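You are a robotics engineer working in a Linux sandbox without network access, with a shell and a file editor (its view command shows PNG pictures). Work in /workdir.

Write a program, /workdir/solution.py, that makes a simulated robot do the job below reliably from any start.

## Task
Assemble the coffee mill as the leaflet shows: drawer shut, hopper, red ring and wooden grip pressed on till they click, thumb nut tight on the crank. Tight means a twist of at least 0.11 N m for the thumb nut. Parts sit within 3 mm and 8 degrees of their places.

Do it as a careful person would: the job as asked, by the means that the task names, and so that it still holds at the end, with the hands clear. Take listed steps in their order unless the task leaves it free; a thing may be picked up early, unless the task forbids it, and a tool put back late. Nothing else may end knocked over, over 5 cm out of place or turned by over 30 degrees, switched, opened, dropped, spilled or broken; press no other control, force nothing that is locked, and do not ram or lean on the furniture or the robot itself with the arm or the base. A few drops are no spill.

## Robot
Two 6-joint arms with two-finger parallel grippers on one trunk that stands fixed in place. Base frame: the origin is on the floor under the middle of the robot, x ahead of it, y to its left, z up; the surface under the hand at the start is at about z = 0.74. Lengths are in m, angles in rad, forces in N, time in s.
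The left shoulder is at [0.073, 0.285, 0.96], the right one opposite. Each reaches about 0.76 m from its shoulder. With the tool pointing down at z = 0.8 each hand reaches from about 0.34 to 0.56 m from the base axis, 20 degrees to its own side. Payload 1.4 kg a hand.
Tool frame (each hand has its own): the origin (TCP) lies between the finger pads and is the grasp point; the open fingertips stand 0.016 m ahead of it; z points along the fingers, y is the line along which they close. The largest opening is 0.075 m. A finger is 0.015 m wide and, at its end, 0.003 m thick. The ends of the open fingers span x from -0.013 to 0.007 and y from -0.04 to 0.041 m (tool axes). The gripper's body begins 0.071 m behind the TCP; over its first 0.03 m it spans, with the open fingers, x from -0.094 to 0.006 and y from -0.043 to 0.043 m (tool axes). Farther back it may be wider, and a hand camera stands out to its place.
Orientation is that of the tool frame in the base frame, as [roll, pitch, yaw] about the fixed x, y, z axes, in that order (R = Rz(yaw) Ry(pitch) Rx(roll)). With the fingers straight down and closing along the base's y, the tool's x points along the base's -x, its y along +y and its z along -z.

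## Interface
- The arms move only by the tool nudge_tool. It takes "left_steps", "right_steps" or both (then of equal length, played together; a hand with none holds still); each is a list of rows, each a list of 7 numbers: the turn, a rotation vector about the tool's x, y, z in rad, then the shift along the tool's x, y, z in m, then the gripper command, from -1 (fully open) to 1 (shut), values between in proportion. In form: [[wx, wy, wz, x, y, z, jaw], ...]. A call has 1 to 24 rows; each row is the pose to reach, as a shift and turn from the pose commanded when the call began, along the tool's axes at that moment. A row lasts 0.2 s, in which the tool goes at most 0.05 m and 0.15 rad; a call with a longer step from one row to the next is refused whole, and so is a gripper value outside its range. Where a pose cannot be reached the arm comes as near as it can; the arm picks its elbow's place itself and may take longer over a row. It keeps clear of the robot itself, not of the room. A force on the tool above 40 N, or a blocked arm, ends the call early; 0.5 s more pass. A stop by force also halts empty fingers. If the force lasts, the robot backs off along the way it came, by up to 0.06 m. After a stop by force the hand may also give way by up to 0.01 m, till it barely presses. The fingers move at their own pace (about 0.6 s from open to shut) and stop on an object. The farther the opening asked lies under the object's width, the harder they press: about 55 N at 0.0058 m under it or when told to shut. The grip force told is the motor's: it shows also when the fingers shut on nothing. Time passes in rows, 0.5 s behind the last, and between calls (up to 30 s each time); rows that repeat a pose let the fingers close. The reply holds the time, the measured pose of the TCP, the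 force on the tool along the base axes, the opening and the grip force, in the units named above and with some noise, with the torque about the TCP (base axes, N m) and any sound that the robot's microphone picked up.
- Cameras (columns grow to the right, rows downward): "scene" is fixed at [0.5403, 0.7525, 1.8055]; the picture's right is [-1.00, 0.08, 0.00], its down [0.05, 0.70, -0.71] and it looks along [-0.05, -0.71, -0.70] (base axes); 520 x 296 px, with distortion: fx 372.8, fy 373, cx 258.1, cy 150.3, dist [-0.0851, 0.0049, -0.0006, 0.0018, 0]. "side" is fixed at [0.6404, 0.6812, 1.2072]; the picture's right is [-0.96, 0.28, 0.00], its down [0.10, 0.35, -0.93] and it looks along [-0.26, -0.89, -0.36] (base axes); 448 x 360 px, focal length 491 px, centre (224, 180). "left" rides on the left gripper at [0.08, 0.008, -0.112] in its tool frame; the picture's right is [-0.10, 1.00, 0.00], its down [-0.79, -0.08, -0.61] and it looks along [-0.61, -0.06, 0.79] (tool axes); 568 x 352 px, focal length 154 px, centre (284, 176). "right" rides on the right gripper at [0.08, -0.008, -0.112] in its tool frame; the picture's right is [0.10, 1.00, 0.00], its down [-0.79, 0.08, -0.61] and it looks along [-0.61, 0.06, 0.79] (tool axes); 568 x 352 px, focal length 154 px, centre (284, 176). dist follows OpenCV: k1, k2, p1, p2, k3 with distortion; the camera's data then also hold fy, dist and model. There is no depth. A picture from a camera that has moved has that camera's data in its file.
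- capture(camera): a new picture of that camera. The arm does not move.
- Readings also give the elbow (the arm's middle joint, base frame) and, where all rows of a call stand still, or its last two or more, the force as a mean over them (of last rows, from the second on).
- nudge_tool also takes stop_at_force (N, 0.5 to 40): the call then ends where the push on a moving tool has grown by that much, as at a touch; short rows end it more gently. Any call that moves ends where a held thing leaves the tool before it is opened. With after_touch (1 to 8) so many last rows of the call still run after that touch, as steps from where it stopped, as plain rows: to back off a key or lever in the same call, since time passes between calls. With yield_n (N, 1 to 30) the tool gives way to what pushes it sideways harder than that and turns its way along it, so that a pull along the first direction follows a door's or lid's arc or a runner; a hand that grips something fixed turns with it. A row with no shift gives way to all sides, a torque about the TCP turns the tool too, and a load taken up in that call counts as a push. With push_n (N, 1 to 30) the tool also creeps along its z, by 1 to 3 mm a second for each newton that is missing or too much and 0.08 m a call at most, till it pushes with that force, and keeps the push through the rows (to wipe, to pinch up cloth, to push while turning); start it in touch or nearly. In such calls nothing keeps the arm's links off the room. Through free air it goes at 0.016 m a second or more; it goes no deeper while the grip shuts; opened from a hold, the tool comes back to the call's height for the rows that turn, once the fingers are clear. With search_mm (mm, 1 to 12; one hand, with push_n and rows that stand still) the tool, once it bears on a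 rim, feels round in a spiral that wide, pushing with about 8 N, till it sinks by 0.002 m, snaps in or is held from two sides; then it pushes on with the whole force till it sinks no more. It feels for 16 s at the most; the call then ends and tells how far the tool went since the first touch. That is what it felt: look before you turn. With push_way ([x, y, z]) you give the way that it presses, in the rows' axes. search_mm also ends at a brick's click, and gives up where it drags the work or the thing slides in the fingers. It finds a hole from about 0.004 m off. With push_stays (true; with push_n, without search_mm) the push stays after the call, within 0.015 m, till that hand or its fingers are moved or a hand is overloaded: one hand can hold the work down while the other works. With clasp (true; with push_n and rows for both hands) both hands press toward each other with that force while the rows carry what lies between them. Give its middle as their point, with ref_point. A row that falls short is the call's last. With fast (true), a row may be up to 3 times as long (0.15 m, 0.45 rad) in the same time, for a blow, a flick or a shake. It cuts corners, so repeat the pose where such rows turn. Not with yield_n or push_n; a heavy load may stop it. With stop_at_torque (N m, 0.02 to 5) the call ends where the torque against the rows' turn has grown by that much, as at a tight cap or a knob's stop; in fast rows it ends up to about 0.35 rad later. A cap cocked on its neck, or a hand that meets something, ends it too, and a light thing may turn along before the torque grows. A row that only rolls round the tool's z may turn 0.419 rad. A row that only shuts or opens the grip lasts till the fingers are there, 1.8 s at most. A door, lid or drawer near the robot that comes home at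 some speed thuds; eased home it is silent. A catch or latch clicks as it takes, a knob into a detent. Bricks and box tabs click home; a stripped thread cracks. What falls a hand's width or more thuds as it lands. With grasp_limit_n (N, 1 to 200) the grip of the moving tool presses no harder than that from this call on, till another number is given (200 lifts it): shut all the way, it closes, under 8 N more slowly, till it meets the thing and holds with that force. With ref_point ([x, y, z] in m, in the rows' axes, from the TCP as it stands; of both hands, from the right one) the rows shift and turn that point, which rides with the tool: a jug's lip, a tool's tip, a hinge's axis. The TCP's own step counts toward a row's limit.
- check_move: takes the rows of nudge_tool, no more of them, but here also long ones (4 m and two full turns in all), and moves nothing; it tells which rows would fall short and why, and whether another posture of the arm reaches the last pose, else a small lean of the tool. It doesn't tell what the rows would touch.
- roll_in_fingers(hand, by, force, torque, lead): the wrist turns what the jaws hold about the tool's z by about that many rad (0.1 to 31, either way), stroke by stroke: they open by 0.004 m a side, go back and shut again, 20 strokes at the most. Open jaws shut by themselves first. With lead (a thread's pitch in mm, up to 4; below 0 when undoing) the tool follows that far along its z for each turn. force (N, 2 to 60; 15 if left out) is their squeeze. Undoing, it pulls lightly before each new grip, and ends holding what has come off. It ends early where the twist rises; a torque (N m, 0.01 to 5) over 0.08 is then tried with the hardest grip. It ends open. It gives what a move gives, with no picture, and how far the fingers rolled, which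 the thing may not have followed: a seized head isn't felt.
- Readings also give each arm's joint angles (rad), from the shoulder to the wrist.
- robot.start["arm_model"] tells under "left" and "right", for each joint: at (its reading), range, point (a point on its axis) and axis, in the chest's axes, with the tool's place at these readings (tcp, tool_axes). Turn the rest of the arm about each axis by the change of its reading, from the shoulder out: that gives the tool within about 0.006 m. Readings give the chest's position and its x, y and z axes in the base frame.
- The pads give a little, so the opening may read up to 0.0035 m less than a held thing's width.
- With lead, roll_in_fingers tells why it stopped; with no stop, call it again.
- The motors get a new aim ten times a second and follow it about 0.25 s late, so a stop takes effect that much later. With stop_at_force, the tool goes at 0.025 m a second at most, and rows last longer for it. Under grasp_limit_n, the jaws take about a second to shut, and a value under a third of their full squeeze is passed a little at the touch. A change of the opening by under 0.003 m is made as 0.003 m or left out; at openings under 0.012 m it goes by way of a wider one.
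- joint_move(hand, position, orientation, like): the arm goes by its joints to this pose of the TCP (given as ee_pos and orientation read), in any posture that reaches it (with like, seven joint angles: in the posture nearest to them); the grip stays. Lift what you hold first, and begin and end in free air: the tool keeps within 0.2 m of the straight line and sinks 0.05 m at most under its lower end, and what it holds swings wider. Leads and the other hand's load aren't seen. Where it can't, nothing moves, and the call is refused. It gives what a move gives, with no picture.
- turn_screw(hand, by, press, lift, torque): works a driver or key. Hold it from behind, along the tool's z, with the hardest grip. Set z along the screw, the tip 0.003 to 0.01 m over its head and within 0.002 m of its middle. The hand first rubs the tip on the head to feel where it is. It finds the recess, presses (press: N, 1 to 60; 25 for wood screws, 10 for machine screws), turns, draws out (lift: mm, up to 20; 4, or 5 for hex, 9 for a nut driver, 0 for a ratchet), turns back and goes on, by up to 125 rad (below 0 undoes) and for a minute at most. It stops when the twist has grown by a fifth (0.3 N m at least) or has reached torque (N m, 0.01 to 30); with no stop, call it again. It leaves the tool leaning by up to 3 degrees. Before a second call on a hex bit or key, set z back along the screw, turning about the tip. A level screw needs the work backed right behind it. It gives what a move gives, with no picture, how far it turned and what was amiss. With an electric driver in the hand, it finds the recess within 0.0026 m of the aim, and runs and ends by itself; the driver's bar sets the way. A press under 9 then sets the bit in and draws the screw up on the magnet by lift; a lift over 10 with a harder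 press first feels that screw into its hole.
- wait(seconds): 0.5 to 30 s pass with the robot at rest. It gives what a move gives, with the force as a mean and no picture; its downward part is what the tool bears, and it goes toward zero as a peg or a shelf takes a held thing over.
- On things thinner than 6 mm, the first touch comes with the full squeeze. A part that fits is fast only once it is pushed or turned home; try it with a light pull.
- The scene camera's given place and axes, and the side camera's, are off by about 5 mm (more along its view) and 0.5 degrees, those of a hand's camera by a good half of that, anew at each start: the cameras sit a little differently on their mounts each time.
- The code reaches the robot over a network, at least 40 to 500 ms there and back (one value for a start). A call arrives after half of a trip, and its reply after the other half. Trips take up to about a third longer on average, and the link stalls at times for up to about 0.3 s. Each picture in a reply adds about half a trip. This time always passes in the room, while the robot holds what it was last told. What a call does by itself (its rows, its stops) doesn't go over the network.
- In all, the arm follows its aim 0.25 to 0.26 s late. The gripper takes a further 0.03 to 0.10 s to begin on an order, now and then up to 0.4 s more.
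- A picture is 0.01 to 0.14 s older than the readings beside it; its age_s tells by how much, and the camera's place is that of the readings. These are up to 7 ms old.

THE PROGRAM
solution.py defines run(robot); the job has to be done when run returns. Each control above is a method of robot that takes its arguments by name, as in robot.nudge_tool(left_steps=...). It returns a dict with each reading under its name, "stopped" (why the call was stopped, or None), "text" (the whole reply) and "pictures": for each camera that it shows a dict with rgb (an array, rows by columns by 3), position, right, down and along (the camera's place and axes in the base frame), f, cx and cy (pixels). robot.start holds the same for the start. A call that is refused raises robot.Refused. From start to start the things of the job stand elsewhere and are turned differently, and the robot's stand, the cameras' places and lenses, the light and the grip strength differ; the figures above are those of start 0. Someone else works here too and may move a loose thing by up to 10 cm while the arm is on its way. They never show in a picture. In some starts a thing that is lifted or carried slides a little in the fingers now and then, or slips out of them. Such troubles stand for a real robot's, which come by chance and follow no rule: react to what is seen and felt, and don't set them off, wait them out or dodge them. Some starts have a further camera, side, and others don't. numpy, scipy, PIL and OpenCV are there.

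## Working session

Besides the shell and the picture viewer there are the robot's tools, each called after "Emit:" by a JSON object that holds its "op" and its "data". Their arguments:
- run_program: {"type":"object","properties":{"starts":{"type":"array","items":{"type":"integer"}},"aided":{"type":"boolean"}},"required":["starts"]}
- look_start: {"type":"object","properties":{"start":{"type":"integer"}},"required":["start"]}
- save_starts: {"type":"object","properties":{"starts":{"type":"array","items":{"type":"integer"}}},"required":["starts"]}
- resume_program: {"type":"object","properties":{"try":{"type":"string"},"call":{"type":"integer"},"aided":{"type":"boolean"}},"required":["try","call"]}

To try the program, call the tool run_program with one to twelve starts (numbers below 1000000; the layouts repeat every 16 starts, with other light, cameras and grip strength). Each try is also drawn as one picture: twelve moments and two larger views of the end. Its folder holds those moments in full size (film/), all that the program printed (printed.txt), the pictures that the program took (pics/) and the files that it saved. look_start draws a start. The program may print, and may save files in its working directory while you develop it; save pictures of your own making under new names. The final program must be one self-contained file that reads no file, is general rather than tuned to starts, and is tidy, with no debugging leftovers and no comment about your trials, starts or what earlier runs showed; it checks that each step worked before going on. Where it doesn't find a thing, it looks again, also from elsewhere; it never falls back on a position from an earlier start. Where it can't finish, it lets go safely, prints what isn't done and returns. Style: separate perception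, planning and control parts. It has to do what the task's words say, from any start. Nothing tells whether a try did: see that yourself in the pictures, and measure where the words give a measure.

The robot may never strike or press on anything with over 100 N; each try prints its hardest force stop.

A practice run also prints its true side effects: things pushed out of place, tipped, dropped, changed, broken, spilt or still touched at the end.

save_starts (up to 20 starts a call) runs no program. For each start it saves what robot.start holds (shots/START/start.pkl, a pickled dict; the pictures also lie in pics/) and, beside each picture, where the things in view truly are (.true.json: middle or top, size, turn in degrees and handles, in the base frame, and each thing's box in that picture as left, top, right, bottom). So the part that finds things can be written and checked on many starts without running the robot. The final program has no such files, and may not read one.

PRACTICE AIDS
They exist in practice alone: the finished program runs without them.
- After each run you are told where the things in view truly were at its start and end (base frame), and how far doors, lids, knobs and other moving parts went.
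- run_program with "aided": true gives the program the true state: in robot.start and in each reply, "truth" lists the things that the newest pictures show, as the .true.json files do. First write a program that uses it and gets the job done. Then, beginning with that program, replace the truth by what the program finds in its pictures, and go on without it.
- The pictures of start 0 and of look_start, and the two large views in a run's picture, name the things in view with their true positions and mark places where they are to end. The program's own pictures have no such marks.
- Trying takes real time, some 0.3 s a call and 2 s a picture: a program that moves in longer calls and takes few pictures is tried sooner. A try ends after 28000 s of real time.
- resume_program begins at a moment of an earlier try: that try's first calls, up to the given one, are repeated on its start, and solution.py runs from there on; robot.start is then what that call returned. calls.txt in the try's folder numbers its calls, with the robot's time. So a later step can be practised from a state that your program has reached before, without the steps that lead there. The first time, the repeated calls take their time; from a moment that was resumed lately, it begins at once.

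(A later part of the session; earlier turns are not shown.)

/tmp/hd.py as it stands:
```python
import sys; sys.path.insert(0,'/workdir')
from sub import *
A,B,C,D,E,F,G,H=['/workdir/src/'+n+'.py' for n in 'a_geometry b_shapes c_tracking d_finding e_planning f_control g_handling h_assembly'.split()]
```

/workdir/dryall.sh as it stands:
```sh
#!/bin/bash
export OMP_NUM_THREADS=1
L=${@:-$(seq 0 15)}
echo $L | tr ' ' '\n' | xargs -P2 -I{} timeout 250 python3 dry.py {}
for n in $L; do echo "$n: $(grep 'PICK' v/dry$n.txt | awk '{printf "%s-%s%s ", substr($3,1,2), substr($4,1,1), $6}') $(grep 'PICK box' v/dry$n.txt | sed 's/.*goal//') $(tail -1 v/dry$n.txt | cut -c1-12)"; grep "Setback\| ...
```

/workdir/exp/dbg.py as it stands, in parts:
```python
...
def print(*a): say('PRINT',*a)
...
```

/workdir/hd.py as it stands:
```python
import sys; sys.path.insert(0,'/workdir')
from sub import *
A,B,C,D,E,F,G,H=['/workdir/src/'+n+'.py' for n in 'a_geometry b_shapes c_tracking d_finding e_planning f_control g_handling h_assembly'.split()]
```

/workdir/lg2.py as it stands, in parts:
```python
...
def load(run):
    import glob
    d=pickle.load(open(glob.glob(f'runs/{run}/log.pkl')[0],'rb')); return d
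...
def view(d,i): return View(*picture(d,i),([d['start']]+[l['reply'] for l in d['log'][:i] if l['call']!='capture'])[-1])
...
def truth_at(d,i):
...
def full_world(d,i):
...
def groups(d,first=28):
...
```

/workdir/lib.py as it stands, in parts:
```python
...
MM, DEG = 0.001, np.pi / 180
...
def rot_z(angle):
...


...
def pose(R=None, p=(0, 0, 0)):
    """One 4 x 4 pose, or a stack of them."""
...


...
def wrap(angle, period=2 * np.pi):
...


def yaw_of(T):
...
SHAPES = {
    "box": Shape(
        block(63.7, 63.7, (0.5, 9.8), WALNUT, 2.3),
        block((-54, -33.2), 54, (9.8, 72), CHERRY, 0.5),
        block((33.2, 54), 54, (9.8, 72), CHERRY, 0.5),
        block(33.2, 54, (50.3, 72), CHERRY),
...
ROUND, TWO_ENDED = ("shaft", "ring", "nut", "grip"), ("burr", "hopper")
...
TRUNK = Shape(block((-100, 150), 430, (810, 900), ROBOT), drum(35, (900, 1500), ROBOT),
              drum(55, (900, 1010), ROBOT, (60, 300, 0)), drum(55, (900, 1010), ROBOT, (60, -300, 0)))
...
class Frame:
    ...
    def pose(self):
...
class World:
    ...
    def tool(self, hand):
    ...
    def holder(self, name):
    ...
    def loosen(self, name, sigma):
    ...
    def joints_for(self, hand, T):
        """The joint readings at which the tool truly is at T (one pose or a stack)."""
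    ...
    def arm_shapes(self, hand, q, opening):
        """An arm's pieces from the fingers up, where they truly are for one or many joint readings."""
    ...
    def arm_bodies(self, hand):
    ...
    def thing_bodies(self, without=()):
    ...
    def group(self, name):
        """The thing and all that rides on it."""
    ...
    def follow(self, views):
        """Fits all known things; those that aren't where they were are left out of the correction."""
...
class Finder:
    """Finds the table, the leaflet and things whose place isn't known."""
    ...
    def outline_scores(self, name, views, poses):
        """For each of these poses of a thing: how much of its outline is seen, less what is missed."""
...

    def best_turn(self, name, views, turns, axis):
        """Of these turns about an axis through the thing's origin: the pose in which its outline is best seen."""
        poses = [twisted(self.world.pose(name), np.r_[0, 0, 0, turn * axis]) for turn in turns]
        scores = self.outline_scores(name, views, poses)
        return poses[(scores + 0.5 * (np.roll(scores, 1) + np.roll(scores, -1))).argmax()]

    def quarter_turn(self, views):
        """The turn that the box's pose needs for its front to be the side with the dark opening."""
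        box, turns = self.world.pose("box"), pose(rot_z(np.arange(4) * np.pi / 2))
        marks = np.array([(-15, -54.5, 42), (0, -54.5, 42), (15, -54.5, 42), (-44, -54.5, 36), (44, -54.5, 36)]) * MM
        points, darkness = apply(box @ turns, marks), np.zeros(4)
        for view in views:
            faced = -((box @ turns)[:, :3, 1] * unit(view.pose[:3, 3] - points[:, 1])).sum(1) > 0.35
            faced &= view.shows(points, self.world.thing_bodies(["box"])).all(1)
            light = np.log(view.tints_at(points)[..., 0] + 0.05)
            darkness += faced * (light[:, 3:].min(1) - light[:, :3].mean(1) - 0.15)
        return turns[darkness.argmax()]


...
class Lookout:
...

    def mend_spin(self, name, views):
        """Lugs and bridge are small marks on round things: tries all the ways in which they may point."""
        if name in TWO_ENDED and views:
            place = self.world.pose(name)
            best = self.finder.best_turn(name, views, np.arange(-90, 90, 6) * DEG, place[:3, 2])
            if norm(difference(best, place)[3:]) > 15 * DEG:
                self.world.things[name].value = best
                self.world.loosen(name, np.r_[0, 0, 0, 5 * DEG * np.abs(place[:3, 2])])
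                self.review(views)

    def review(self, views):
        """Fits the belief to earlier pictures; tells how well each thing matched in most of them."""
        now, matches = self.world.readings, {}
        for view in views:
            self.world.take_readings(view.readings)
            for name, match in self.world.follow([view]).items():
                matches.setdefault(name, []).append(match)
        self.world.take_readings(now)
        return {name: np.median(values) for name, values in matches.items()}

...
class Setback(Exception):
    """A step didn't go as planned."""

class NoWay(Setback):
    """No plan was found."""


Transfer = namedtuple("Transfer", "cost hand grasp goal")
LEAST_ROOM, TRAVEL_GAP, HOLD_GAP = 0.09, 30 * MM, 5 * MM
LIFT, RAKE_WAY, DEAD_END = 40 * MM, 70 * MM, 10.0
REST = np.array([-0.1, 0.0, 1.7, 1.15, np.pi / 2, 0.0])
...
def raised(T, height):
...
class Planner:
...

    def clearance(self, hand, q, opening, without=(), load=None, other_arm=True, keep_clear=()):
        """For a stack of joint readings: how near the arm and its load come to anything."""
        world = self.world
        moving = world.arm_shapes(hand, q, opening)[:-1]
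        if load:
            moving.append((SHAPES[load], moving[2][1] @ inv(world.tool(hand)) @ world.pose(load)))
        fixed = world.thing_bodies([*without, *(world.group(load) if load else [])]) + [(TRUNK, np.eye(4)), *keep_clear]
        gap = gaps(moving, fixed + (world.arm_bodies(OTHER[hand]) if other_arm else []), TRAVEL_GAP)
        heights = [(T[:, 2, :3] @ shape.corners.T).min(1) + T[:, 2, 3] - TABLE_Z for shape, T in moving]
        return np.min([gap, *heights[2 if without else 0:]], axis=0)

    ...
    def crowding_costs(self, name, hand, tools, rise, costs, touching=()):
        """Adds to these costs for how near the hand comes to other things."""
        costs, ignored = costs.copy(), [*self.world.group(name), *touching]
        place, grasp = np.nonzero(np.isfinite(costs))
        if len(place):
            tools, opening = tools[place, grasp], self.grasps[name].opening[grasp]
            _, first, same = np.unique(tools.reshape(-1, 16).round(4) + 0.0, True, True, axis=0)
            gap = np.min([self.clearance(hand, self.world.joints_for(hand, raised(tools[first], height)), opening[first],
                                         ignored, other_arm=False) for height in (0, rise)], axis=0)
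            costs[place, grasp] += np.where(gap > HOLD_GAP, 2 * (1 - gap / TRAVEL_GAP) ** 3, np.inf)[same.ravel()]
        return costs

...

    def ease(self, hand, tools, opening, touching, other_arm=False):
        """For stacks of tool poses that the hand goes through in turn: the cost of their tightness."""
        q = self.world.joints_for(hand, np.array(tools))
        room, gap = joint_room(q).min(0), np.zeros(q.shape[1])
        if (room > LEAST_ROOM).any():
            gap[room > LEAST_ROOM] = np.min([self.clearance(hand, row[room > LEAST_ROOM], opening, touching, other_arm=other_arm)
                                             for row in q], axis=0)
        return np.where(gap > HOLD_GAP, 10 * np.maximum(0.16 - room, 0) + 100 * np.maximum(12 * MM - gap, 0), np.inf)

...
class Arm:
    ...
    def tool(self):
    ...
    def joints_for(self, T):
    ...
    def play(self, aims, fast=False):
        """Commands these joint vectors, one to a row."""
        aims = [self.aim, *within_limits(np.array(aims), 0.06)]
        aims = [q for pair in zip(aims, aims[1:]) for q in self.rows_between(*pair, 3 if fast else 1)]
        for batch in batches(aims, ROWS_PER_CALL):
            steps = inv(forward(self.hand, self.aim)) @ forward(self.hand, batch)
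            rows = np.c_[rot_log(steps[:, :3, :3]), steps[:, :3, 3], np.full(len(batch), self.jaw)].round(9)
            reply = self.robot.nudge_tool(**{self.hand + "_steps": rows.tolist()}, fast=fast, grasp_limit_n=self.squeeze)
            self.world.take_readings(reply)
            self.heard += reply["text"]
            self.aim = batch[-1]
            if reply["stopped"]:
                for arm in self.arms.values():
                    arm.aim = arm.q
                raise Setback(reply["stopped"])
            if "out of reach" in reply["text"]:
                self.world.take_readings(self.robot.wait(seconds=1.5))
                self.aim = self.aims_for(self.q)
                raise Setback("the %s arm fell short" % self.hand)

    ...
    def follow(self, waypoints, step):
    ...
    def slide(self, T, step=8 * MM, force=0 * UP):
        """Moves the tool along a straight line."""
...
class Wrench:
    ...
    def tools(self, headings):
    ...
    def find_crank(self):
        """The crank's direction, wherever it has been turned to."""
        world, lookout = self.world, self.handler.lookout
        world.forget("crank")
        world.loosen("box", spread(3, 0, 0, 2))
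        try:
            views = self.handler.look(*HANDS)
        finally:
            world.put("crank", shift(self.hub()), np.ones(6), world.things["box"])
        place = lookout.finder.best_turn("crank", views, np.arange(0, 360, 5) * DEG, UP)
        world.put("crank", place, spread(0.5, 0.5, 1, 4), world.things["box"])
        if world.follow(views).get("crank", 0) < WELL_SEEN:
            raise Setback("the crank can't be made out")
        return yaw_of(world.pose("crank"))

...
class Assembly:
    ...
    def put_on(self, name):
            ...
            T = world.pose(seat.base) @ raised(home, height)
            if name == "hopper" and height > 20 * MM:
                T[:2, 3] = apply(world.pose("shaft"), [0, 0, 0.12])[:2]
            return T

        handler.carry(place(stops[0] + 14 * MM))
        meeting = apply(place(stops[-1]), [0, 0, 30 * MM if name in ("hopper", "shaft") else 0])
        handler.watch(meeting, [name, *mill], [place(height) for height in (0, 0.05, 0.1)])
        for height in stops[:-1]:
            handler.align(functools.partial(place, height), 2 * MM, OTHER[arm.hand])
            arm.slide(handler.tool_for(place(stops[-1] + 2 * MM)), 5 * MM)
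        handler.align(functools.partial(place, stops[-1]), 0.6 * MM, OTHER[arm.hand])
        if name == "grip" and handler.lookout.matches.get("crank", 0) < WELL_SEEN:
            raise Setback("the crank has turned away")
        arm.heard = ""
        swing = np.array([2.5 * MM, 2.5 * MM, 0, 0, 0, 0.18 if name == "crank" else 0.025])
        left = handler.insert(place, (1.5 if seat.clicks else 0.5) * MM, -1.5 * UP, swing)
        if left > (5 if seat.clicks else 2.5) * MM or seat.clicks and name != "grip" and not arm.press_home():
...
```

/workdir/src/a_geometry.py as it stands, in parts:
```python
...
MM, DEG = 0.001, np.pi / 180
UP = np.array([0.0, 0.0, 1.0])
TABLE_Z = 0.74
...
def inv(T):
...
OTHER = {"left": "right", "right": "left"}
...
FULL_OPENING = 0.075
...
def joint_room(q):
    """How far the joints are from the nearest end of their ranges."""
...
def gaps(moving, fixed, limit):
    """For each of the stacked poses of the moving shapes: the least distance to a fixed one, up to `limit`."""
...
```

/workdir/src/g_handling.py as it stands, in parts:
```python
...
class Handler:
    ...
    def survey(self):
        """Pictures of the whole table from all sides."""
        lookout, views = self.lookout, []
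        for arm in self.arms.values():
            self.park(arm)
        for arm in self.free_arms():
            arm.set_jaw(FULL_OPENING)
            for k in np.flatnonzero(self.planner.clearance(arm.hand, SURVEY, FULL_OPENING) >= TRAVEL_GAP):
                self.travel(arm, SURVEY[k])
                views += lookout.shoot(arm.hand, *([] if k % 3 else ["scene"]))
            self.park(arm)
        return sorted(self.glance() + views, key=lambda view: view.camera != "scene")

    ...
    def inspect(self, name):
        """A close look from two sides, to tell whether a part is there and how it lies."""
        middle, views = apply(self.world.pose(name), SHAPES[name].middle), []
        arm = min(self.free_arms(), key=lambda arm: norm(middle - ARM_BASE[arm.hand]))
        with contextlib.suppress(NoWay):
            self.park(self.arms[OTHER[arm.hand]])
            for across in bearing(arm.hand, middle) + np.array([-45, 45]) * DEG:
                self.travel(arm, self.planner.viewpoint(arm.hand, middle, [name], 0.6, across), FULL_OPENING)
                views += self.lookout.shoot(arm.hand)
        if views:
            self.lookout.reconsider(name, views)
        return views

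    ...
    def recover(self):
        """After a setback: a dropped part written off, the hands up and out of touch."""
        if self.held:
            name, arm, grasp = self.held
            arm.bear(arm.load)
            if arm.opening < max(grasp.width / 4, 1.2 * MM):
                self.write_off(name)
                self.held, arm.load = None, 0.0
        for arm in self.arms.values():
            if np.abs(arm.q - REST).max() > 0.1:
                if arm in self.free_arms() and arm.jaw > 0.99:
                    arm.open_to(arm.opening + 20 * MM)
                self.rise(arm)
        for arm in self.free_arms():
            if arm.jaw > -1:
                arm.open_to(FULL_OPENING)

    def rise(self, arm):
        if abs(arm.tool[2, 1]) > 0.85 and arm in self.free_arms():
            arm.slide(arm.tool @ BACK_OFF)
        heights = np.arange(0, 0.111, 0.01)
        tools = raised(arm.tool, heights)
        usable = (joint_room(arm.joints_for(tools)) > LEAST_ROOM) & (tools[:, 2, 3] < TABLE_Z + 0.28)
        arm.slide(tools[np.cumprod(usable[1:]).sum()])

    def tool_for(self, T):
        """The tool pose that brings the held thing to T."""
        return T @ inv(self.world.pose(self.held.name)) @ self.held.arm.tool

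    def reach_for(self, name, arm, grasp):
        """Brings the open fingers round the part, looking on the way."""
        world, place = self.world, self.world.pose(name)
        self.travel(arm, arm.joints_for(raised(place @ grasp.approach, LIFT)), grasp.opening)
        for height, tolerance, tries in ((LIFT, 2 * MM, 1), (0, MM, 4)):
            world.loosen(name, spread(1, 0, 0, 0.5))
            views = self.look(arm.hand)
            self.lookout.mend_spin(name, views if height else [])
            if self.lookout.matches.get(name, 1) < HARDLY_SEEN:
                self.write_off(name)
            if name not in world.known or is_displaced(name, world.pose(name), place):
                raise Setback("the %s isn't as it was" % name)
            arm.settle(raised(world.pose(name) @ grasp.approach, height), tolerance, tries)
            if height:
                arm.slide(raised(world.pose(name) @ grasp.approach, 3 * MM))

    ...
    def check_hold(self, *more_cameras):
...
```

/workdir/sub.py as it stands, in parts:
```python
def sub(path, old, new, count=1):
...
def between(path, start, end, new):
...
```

```bash
cd /workdir && cat > t21.py <<'E'
# spin score curves: t21.py name RUNGLOB...
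import sys,glob
from lg2 import *
name=sys.argv[1]
for r in sys.argv[2:]:
  for f in sorted(glob.glob('runs/'+r)):
    d=load(f[5:]); m=d['marks']
    if 'fit the '+name not in m: continue
    lo=m['fit the '+name]['call']; hi=min([x['call'] for x in m.values() if x['call']>lo]+[lo+70]); out=[]; seen=Counter()
    for g in groups(d):
        if not lo<=g[0]<hi: continue
        w=full_world(d,g[0])
        if name not in w.known or name in w.group('box'): continue
        kind=('H' if w.holder(name) else 'T')+str(len(g)); seen[kind]+=1
        if seen[kind]>(2 if kind=='H2' else 1) and f[-2:]!='11' or len(g)>2: continue
        vs=[view(d,i) for i in g]; w.follow(vs); T=w.pose(name)
        turns=np.arange(-90,90,6)*DEG; P=[T@pose(rot_z(t)) for t in turns]
        s=Finder(w).outline_scores(name,vs,P); s=(s+.5*(np.roll(s,1)+np.roll(s,-1)))/2
        ty=truth_at(d,g[0])[name]['yaw']*DEG; e=lambda T:wrap(yaw_of(T)-ty,np.pi)/DEG
        out.append('%s %.0f>%.0f +%.1f/%.1f'%(kind,e(T),e(P[s.argmax()]),s.max()-s[15],s.max()-np.median(s)))
    print(f[5:],' | '.join(out),flush=True)
E
(timeout 500 python3 t21.py burr '026*' '021*' > v/o1.txt &  timeout 500 python3 t21.py hopper '026*' '021*' > v/o2.txt; wait); cat v/o1.txt v/o2.txt
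```

```text
026_start11 T1 -1>47 +2.1/2.2 | T1 48>24 +0.7/1.5 | T1 -16>8 +3.1/2.4 | T1 1>25 +2.2/3.8 | T1 19>7 +0.8/1.6 | T1 19>-47 +0.5/0.2 | H1 20>20 +0.0/2.7 | H2 20>2 +12.2/17.4 | H2 20>2 +6.3/10.3 | H2 20>-4 +7.5/9.0 | H2 20>2 +3.7/11.5
026_start14 T1 -0>-0 +0.0/3.0 | H1 1>-29 +0.6/2.1 | H2 0>0 +0.0/17.4 | H2 1>1 +0.0/6.1
026_start15 T1 -0>6 +0.2/8.0 | H1 1>1 +0.0/9.8 | H2 0>0 +0.0/11.2 | H2 1>1 +0.0/12.9
026_start3 T1 -0>-0 +0.0/9.1 | H1 0>0 +0.0/7.1 | H2 1>1 +0.0/15.1 | H2 0>0 +0.0/16.7
026_start8 T1 -0>-6 +0.3/3.4 | H1 -1>-19 +0.8/2.1 | H2 1>1 +0.0/14.7 | H2 1>1 +0.0/6.1
021_start0 T1 -0>-0 +0.0/11.2 | H1 -0>6 +0.4/13.6 | H2 0>0 +0.0/9.5 | H2 1>1 +0.0/7.3
021_start10 T1 0>-6 +0.1/5.1 | H1 0>0 +0.0/4.2 | H2 -0>-0 +0.0/15.8 | H2 -0>-0 +0.0/11.3
021_start2 T1 1>1 +0.0/9.7 | H1 -1>-1 +0.0/4.7 | H2 -1>5 +0.6/11.4 | H2 1>7 +0.0/11.1
021_start4 T1 -0>-0 +0.0/8.6 | H1 -0>-0 +0.0/4.7 | H2 0>0 +0.0/17.0 | H2 0>0 +0.0/10.9
021_start6 T1 -0>-18 +0.4/3.6 | H1 -1>-7 +0.1/3.6 | H2 -1>-1 +0.0/11.3 | H2 -0>-0 +0.0/14.1
021_start7 T1 4>28 +1.6/2.3 | H1 1>1 +0.0/6.9 | H2 0>0 +0.0/15.0 | H2 0>0 +0.0/11.7
026_start14 T1 -0>-0 +0.0/31.3 | H1 -0>6 +0.3/13.6 | H2 -0>-0 +0.0/29.1 | H2 0>0 +0.0/31.9
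026_start15 T1 -8>-2 +0.0/2.1 | H1 -0>-0 +0.0/24.6 | H2 -0>-0 +0.0/37.8 | H2 0>0 +0.0/36.6
026_start3 T1 -0>-0 +0.0/37.4 | H1 -0>-0 +0.0/23.0
026_start8 T1 -0>-0 +0.0/28.6 | H1 -0>-0 +0.0/19.3 | H2 0>0 +0.0/26.2 | H2 1>1 +0.0/32.0
021_start0 T1 -0>-0 +0.0/34.7 | H1 -0>-0 +0.0/21.3 | H2 -0>-0 +0.0/24.2 | H2 -0>-0 +0.0/25.3
021_start10 T1 -1>-1 +0.0/33.2 | H1 -0>-0 +0.0/19.9 | H2 0>0 +0.0/39.5 | H2 0>0 +0.0/34.3
021_start2 T1 0>0 +0.0/35.3 | H1 0>0 +0.0/23.3 | H2 1>1 +0.0/28.3 | H2 -0>-0 +0.0/26.5
021_start4 T1 -0>-0 +0.0/27.2 | H1 -0>-0 +0.0/26.7 | H2 -0>-0 +0.0/30.7 | H2 0>0 +0.0/37.6
021_start6 T1 -0>-0 +0.0/35.5 | H1 -0>-0 +0.0/16.1 | H2 -0>-0 +0.0/28.5 | H2 0>0 +0.0/30.5
021_start7 T1 1>1 +0.0/32.7 | H1 1>1 +0.0/23.6 | H2 1>1 +0.0/33.6 | H2 1>1 +0.0/40.6
```

```bash
cd /workdir && python3 - <<'E'
from hd import *
between(D,'    def best_turn(self','    def quarter_turn','''    def best_turn(self, name, views, turns, margin=0.0):
        """Of these turns about the thing's axis: the pose in which its outline is best seen, by a margin over the first."""
        poses = self.world.pose(name) @ pose(rot_z(turns))
        scores = self.outline_scores(name, views, poses)
        scores = (2 * scores + np.roll(scores, 1) + np.roll(scores, -1)) / 4
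        return poses[scores.argmax() if scores.max() > scores[0] + margin else 0]

''')
between(D,'    def mend_spin(self','    def review(self','''    def mend_spin(self, name, views, margin=0.0):
        """Lugs and bridge are small marks on round things: tries all the ways in which they may point. True if it turns them."""
        if name not in TWO_ENDED:
            return False
        frame, best = self.world.things[name], self.finder.best_turn(name, views, np.arange(0, 180, 6) * DEG, margin)
        turn = wrap(yaw_of(inv(frame.pose) @ best), np.pi)
        if turned := abs(turn) > 9 * DEG:
            frame.value = frame.value @ pose(rot_z(turn))
            self.world.loosen(name, np.r_[0, 0, 0, 5 * DEG * np.abs(frame.value[:3, 2])])
            self.review(views)
        return turned

''')
sub(G,'''            self.lookout.mend_spin(name, views if height else [])
''','''            self.lookout.mend_spin(name, views if height else [], 3.5)
''')
sub(H,'''np.arange(0, 360, 5) * DEG, UP)''','''np.arange(0, 360, 5) * DEG)''')
sub(H,'''        for height in stops[:-1]:
''','''        if name in TWO_ENDED and handler.lookout.mend_spin(name, handler.check_hold(OTHER[arm.hand]), 2):
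            raise Setback("the %s is turned in the fingers" % name)
        for height in stops[:-1]:
''')
# arms
between(E,'    def clearance(self','        heights = [(T[:, 2','''    def clearance(self, hand, q, opening, without=(), load=None, other_parked=False, keep_clear=()):
        """For a stack of joint readings: how near the arm and its load come to anything."""
        world = self.world
        moving = world.arm_shapes(hand, q, opening)[:-1]
        if load:
            moving.append((SHAPES[load], moving[2][1] @ inv(world.tool(hand)) @ world.pose(load)))
        fixed = world.thing_bodies([*without, *(world.group(load) if load else [])]) + [(TRUNK, np.eye(4)), *keep_clear]
        other = world.arm_shapes(OTHER[hand], REST, FULL_OPENING) if other_parked else world.arm_bodies(OTHER[hand])
        spare = ARM_GAP if other_parked else 0
        gap = np.minimum(gaps(moving, fixed, TRAVEL_GAP), gaps(moving, other, TRAVEL_GAP + spare) - spare)
''')
sub(E,'ignored, other_arm=False)','ignored, other_parked=True)')
sub(E,'def ease(self, hand, tools, opening, touching, other_arm=False):','def ease(self, hand, tools, opening, touching):')
sub(E,'touching, other_arm=other_arm)','touching, other_parked=True)')
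sub(E,'LEAST_ROOM, TRAVEL_GAP, HOLD_GAP = 0.09, 30 * MM, 5 * MM','LEAST_ROOM, TRAVEL_GAP, ARM_GAP, HOLD_GAP = 0.09, 30 * MM, 15 * MM, 5 * MM')
sub(E,'''class NoWay(Setback):
    """No plan was found."""
''','''class NoWay(Setback):
    """No plan was found, or the arm couldn't follow it."""
''')
sub(F,'raise Setback("the %s arm fell short" % self.hand)','raise NoWay("the %s arm fell short" % self.hand)')
sub(G,'''                self.rise(arm)
''','''                with contextlib.suppress(NoWay):
                    self.rise(arm)
''')
between(G,'''        heights = np.arange(0, 0.111, 0.01)
''','''    def tool_for''','''        tools = raised(arm.tool, np.arange(0, 0.111, 0.01))
        q = arm.joints_for(tools)
        gap = gaps(self.world.arm_shapes(arm.hand, q, arm.opening), self.world.arm_bodies(OTHER[arm.hand]), TRAVEL_GAP)
        usable = (joint_room(q) > LEAST_ROOM) & (tools[:, 2, 3] < TABLE_Z + 0.28) & (gap > min(gap[0] - MM, ARM_GAP))
        arm.slide(tools[np.cumprod(usable[1:]).sum()])

''')
sub(G,'''        for arm in self.arms.values():
            if np.abs(arm.q - REST).max() > 0.1:
                if arm in''','''        for arm in sorted(self.arms.values(), key=lambda arm: -arm.tool[2, 3]):
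            if np.abs(arm.q - REST).max() > 0.1:
                if arm in''')
E
grep -n "other_arm" src/*.py *.py exp/*.py | grep -v "^solution\|^lib"; sed -n '/    def recover/,/def tool_for/p' src/g_handling.py; sed -n '/^def gaps/,/^$/p' src/a_geometry.py; ./build.sh exp/dbg.py; timeout 560 ./dryall.sh
```

```text
t6.py:26:          cl=P.clearance(h,q[ok],.03,['crank'],other_arm=False)
exp/m3.py:22:    q=w.joints_for(o,tools); cl=s.planner.clearance(o,q,.004,other_arm=False); say(np.c_[phi/DEG,tilt/DEG,joint_room(q)*10,cl*1e3])
    def recover(self):
        """After a setback: a dropped part written off, the hands up and out of touch."""
        if self.held:
            name, arm, grasp = self.held
            arm.bear(arm.load)
            if arm.opening < max(grasp.width / 4, 1.2 * MM):
                self.write_off(name)
                self.held, arm.load = None, 0.0
        for arm in sorted(self.arms.values(), key=lambda arm: -arm.tool[2, 3]):
            if np.abs(arm.q - REST).max() > 0.1:
                if arm in self.free_arms() and arm.jaw > 0.99:
                    arm.open_to(arm.opening + 20 * MM)
                with contextlib.suppress(NoWay):
                    self.rise(arm)
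        for arm in self.free_arms():
            if arm.jaw > -1:
                arm.open_to(FULL_OPENING)

    def rise(self, arm):
        if abs(arm.tool[2, 1]) > 0.85 and arm in self.free_arms():
            arm.slide(arm.tool @ BACK_OFF)
        tools = raised(arm.tool, np.arange(0, 0.111, 0.01))
        q = arm.joints_for(tools)
        gap = gaps(self.world.arm_shapes(arm.hand, q, arm.opening), self.world.arm_bodies(OTHER[arm.hand]), TRAVEL_GAP)
        usable = (joint_room(q) > LEAST_ROOM) & (tools[:, 2, 3] < TABLE_Z + 0.28) & (gap > min(gap[0] - MM, ARM_GAP))
        arm.slide(tools[np.cumprod(usable[1:]).sum()])

    def tool_for(self, T):
def gaps(moving, fixed, limit):
    """For each of the stacked poses of the moving shapes: the least distance to a fixed one, up to `limit`."""
    least = np.full(len(moving[0][1]), limit)
    for a, poses in moving:
        middles = apply(poses, a.middle[None])
        for b, T, *_ in fixed:
            near = np.flatnonzero((norm(middles[:, 0] - apply(T, b.middle)) < a.radius + b.radius + limit) & (least > 0))
            if len(near):
                near = near[b.gap_to(apply(inv(T), middles[near]), a.radius + limit) < a.radius + limit]
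            for some in batches(near, 100):
                a_in_b = inv(T) @ poses[some]
                least[some] = np.min([least[some], b.gap_to(apply(a_in_b, a.feelers), limit),
                                      a.gap_to(apply(inv(a_in_b), b.feelers), limit)], axis=0)
    return least

0: bo-r0.4 dr-r1.6 dr-l0.5 bu-l1.0 bu-l0.0 sh-r2.9 ho-r0.9 ri-r0.1 cr-r0.2 nu-r0.6 gr-r0.0   [300. -25. 740.] yaw 165 243 cpu 29.3
1: bo-l0.3 dr-l2.1 dr-r0.3 bu-l0.1 sh-l0.0 ho-l1.8 ho-r0.3 ri-l0.8 ri-l0.0 cr-r0.2 nu-r0.8 gr-l0.1   [300.   0. 740.] yaw 45 260 cpu 30.5
2: bo-r0.6 dr-l2.0 dr-r0.2 bu-l0.0 sh-l0.7 ho-r0.4 ri-l0.0 cr-l0.1 nu-r1.1 gr-r1.0 gr-l1.1 gr-l0.0   [300. -25. 740.] yaw 15 249 cpu 43.1
      1 PRINT Setback in trying to put the grip on: no free path for the right arm
3: bo-l0.7 dr-l1.3 dr-r1.1 bu-l0.2 sh-l0.4 ho-r8.2 ho-r0.0 ri-l0.0 cr-l0.9 cr-l0.1 nu-r0.8 nu-r0.4 gr-r0.0   [300. -50. 740.] yaw 30 273 cpu 36.9
4: bo-l0.9 dr-l0.3 bu-l0.0 sh-l0.7 ho-r1.8 ho-r0.5 ri-l0.9 cr-r0.3 nu-r4.7 nu-l0.7 gr-r1.4 gr-r0.0   [320.  25. 740.] yaw 180 251 cpu 37.3
5: bu-r0.4 bo-l0.6 dr-l0.8 bu-l0.0 sh-l0.0 ho-r2.7 ho-l0.4 ri-l0.5 ri-l0.0 cr-r0.3 nu-r0.7 gr-r0.1   [300.   0. 740.] yaw 165 255 cpu 44.2
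6: bo-r1.3 dr-l0.6 bu-l1.5 sh-l1.9 ho-r1.6 ho-r0.1 ri-r0.0 cr-r0.8 nu-r1.1 nu-l0.6 gr-r0.0   [300.  75. 740.] yaw 60 239 cpu 32.7
7: bo-r0.5 dr-r5.4 dr-l0.0 bu-r1.3 sh-r3.0 ho-r1.2 ho-l0.3 ri-r0.0 cr-r0.3 nu-r0.7 gr-r0.1   [320. -25. 740.] yaw 135 248 cpu 17.8
8: cr-r0.5 bo-l0.4 dr-l0.1 bu-l0.0 sh-l1.6 ho-l0.7 ri-l0.0 cr-r0.0 nu-r1.0 nu-r0.7 gr-r0.1   [300.   0. 740.] yaw 120 243 cpu 31.4
9: bo-l1.0 dr-l1.1 dr-l0.5 bu-l1.1 bu-r0.1 sh-l0.0 ho-r1.2 ho-l0.2 ri-l1.2 cr-r1.7 nu-r1.2 nu-l0.4 gr-r0.0   [300.  75. 740.] yaw 135 272 cpu 42.7
10: bo-r0.4 dr-l0.9 bu-l0.0 sh-l0.1 ho-r0.7 ri-r0.0 cr-r0.2 nu-r0.7 gr-r0.1   [300.   0. 740.] yaw 165 218 cpu 20.2
11: bo-l0.4 dr-l1.8 dr-l0.5 bu-l0.2 sh-l0.0 ho-r0.9 ri-r1.2 ri-r0.0 cr-r0.2 nu-r0.7 gr-r0.1   [300.   0. 740.] yaw 165 241 cpu 28.6
12: bo-r0.6 dr-l2.0 dr-l0.2 bu-l0.0 sh-l0.7 ho-r0.5 ri-r0.0 cr-r0.4 nu-r1.3 nu-l0.6 gr-r1.3 gr-r0.0   [300.  25. 740.] yaw 105 250 cpu 36.8
13: bo-l0.8 dr-l1.3 dr-r0.4 bu-l0.1 sh-l1.2 ho-l3.0 ho-l1.1 ri-r0.7 ri-r0.0 cr-l0.4 nu-r0.7 gr-r0.9 gr-l1.7 gr-l0.0   [300. -50. 740.] yaw 60 278 cpu 51.6
      1 PRINT Setback in trying to put the grip on: no free path for the right arm
14: ri-r0.3 bo-l0.4 dr-l0.9 dr-l0.3 bu-l0.1 sh-l0.7 ho-r1.7 ho-l0.5 ri-r0.0 cr-r0.1 nu-r0.7 gr-l0.1   [300.   0. 740.] yaw 150 258 cpu 36.7
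15: bo-r0.5 dr-r1.2 dr-l0.0 bu-r2.7 bu-r0.0 sh-r4.8 ho-r0.7 ri-r0.0 cr-r0.0 nu-r0.7 gr-r0.1   [300.   0. 740.] yaw 165 244 cpu 34.7
```

```bash
cd /workdir; cat dry.py; grep -B3 -A3 "no free path" v/dry2.txt v/dry13.txt | cut -c1-170
```

```text
import sys,pickle,numpy as np
import solution as S
from tp import start_poses
class Fake:
    Refused=RuntimeError
    def __init__(s,n):
        s.start=pickle.load(open(f'shots/{n%16}/start.pkl','rb')); s.state={k:v for k,v in s.start.items() if k!='pictures'}; s.state.update(text='',stopped=None)
        s.cmd={h:S.read_pose(s.start,h) for h in S.HANDS}; s.width=.02
    def nudge_tool(s,**k):
        for h in S.HANDS:
            if h+'_steps' in k:
                r=k[h+'_steps'][-1]; T=s.cmd[h]=s.cmd[h]@S.pose(S.rot_exp(r[:3]),r[3:6])
                s.state.update({h+'_ee_pos':T[:3,3],h+'_orientation':S.Rotation.from_matrix(T[:3,:3]).as_euler('xyz'),h+'_grip_width':.0375*(1-r[6]) if r[6]<1 else s.width})
        return dict(s.state)
n=int(sys.argv[1]); fake=Fake(n)
def stock(s,*a):
    w=s.world
    for nm,T in start_poses(n%16).items():
        if nm in S.SHAPES: w.put(nm,T,S.spread(1,1,1,1))
    w.put('shaft',w.pose('shaft'),S.spread(1,1,1,1),w.things['stand'])
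    import os
    f=f'v/world{n%16+16}.pkl'
    if os.path.exists(f):
        d=pickle.load(open(f,'rb')); w.table=d['table']; w.fixtures=[S.Body(S.LEAFLET,T,None) for T in d['fix']]
S.Lookout.take_stock=stock; S.Lookout.shoot=lambda *a:[]; S.Lookout.look=lambda *a:[]; S.STIFFNESS*=1e4; S.FRICTION_LAG*=1e-3
S.hook(S.Handler,'pick',before=lambda s,nm,p:setattr(fake,'width',p.grasp.width))
S.hook(S.Assembly,'shut_drawer',before=lambda s:setattr(fake,'width',0))
S.Wrench.twist=lambda s:1
def fc(s):
    T=s.world.pose('crank'); d=(s.backstop-T)[:2,3]; a=np.arctan2(d[1],d[0])+.22
    if 'grip' in s.world.group('box'): a=S.yaw_of(s.world.pose('box'))
    s.world.put('crank',S.pose(S.rot_z(a),T[:3,3]),np.ones(6),s.world.things['box']); s.handler.lookout.matches={'crank':1}; return a
S.Arm.press_home=lambda s:True
def pb(s): fake.width=.047; s.other.heard='snap'
S.hook(S.Wrench,'pinch',before=pb)
S.Wrench.find_crank=fc
S._out.append(open(f'v/dry{n}.txt','w')); S.Spy.dump=lambda s:S.say('cpu',S.time.process_time())
S.run(fake)
v/dry2.txt-188   run_down right w 4.0 
v/dry2.txt-197   tighten right w 4.0 
v/dry2.txt-199 PICK grip right cost 1.0 tilt 0 width 30 from [348.  86.] goal [ 450. -150.  740.] yaw -90
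v/dry2.txt:201 PRINT Setback in trying to put the grip on: no free path for the right arm
v/dry2.txt-204 PICK grip left cost 1.1 tilt 46 width 30 from [348.  86.] goal [480.  90. 740.] yaw 60
v/dry2.txt-213   lifted w 29.8 grip
v/dry2.txt-219 PICK grip left cost 0.0 tilt 12 width 30 from [480.  90.] goal [304.3  45.  909.6] yaw 41
--
v/dry13.txt-216   run_down right w 4.0 
v/dry13.txt-225   tighten right w 4.0 
v/dry13.txt-227 PICK grip right cost 0.9 tilt -6 width 30 from [361.  35.] goal [ 450. -150.  740.] yaw -90
v/dry13.txt:229 PRINT Setback in trying to put the grip on: no free path for the right arm
v/dry13.txt-232 PICK grip left cost 1.7 tilt 50 width 30 from [361.  35.] goal [510.  60. 740.] yaw 30
v/dry13.txt-242   lifted w 29.8 grip
v/dry13.txt-248 PICK grip left cost 0.0 tilt 12 width 30 from [510.  60.] goal [322.2  16.5 909.6] yaw 11
```

```bash
cd /workdir; tail -c 300 solution.py
```

```text
droop,a.jaw) for h,a in handler.arms.items()})
    if name==STOP_AT: raise Abort('stop at')
    return _attempt(handler,name,*a)
STOP_AT=None
_run=run
def run(robot):
    spy=Spy(robot)
    try: _run(spy)
    except BaseException: say(traceback.format_exc())
    say('VERDICT',verdict()); spy.dump()
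```

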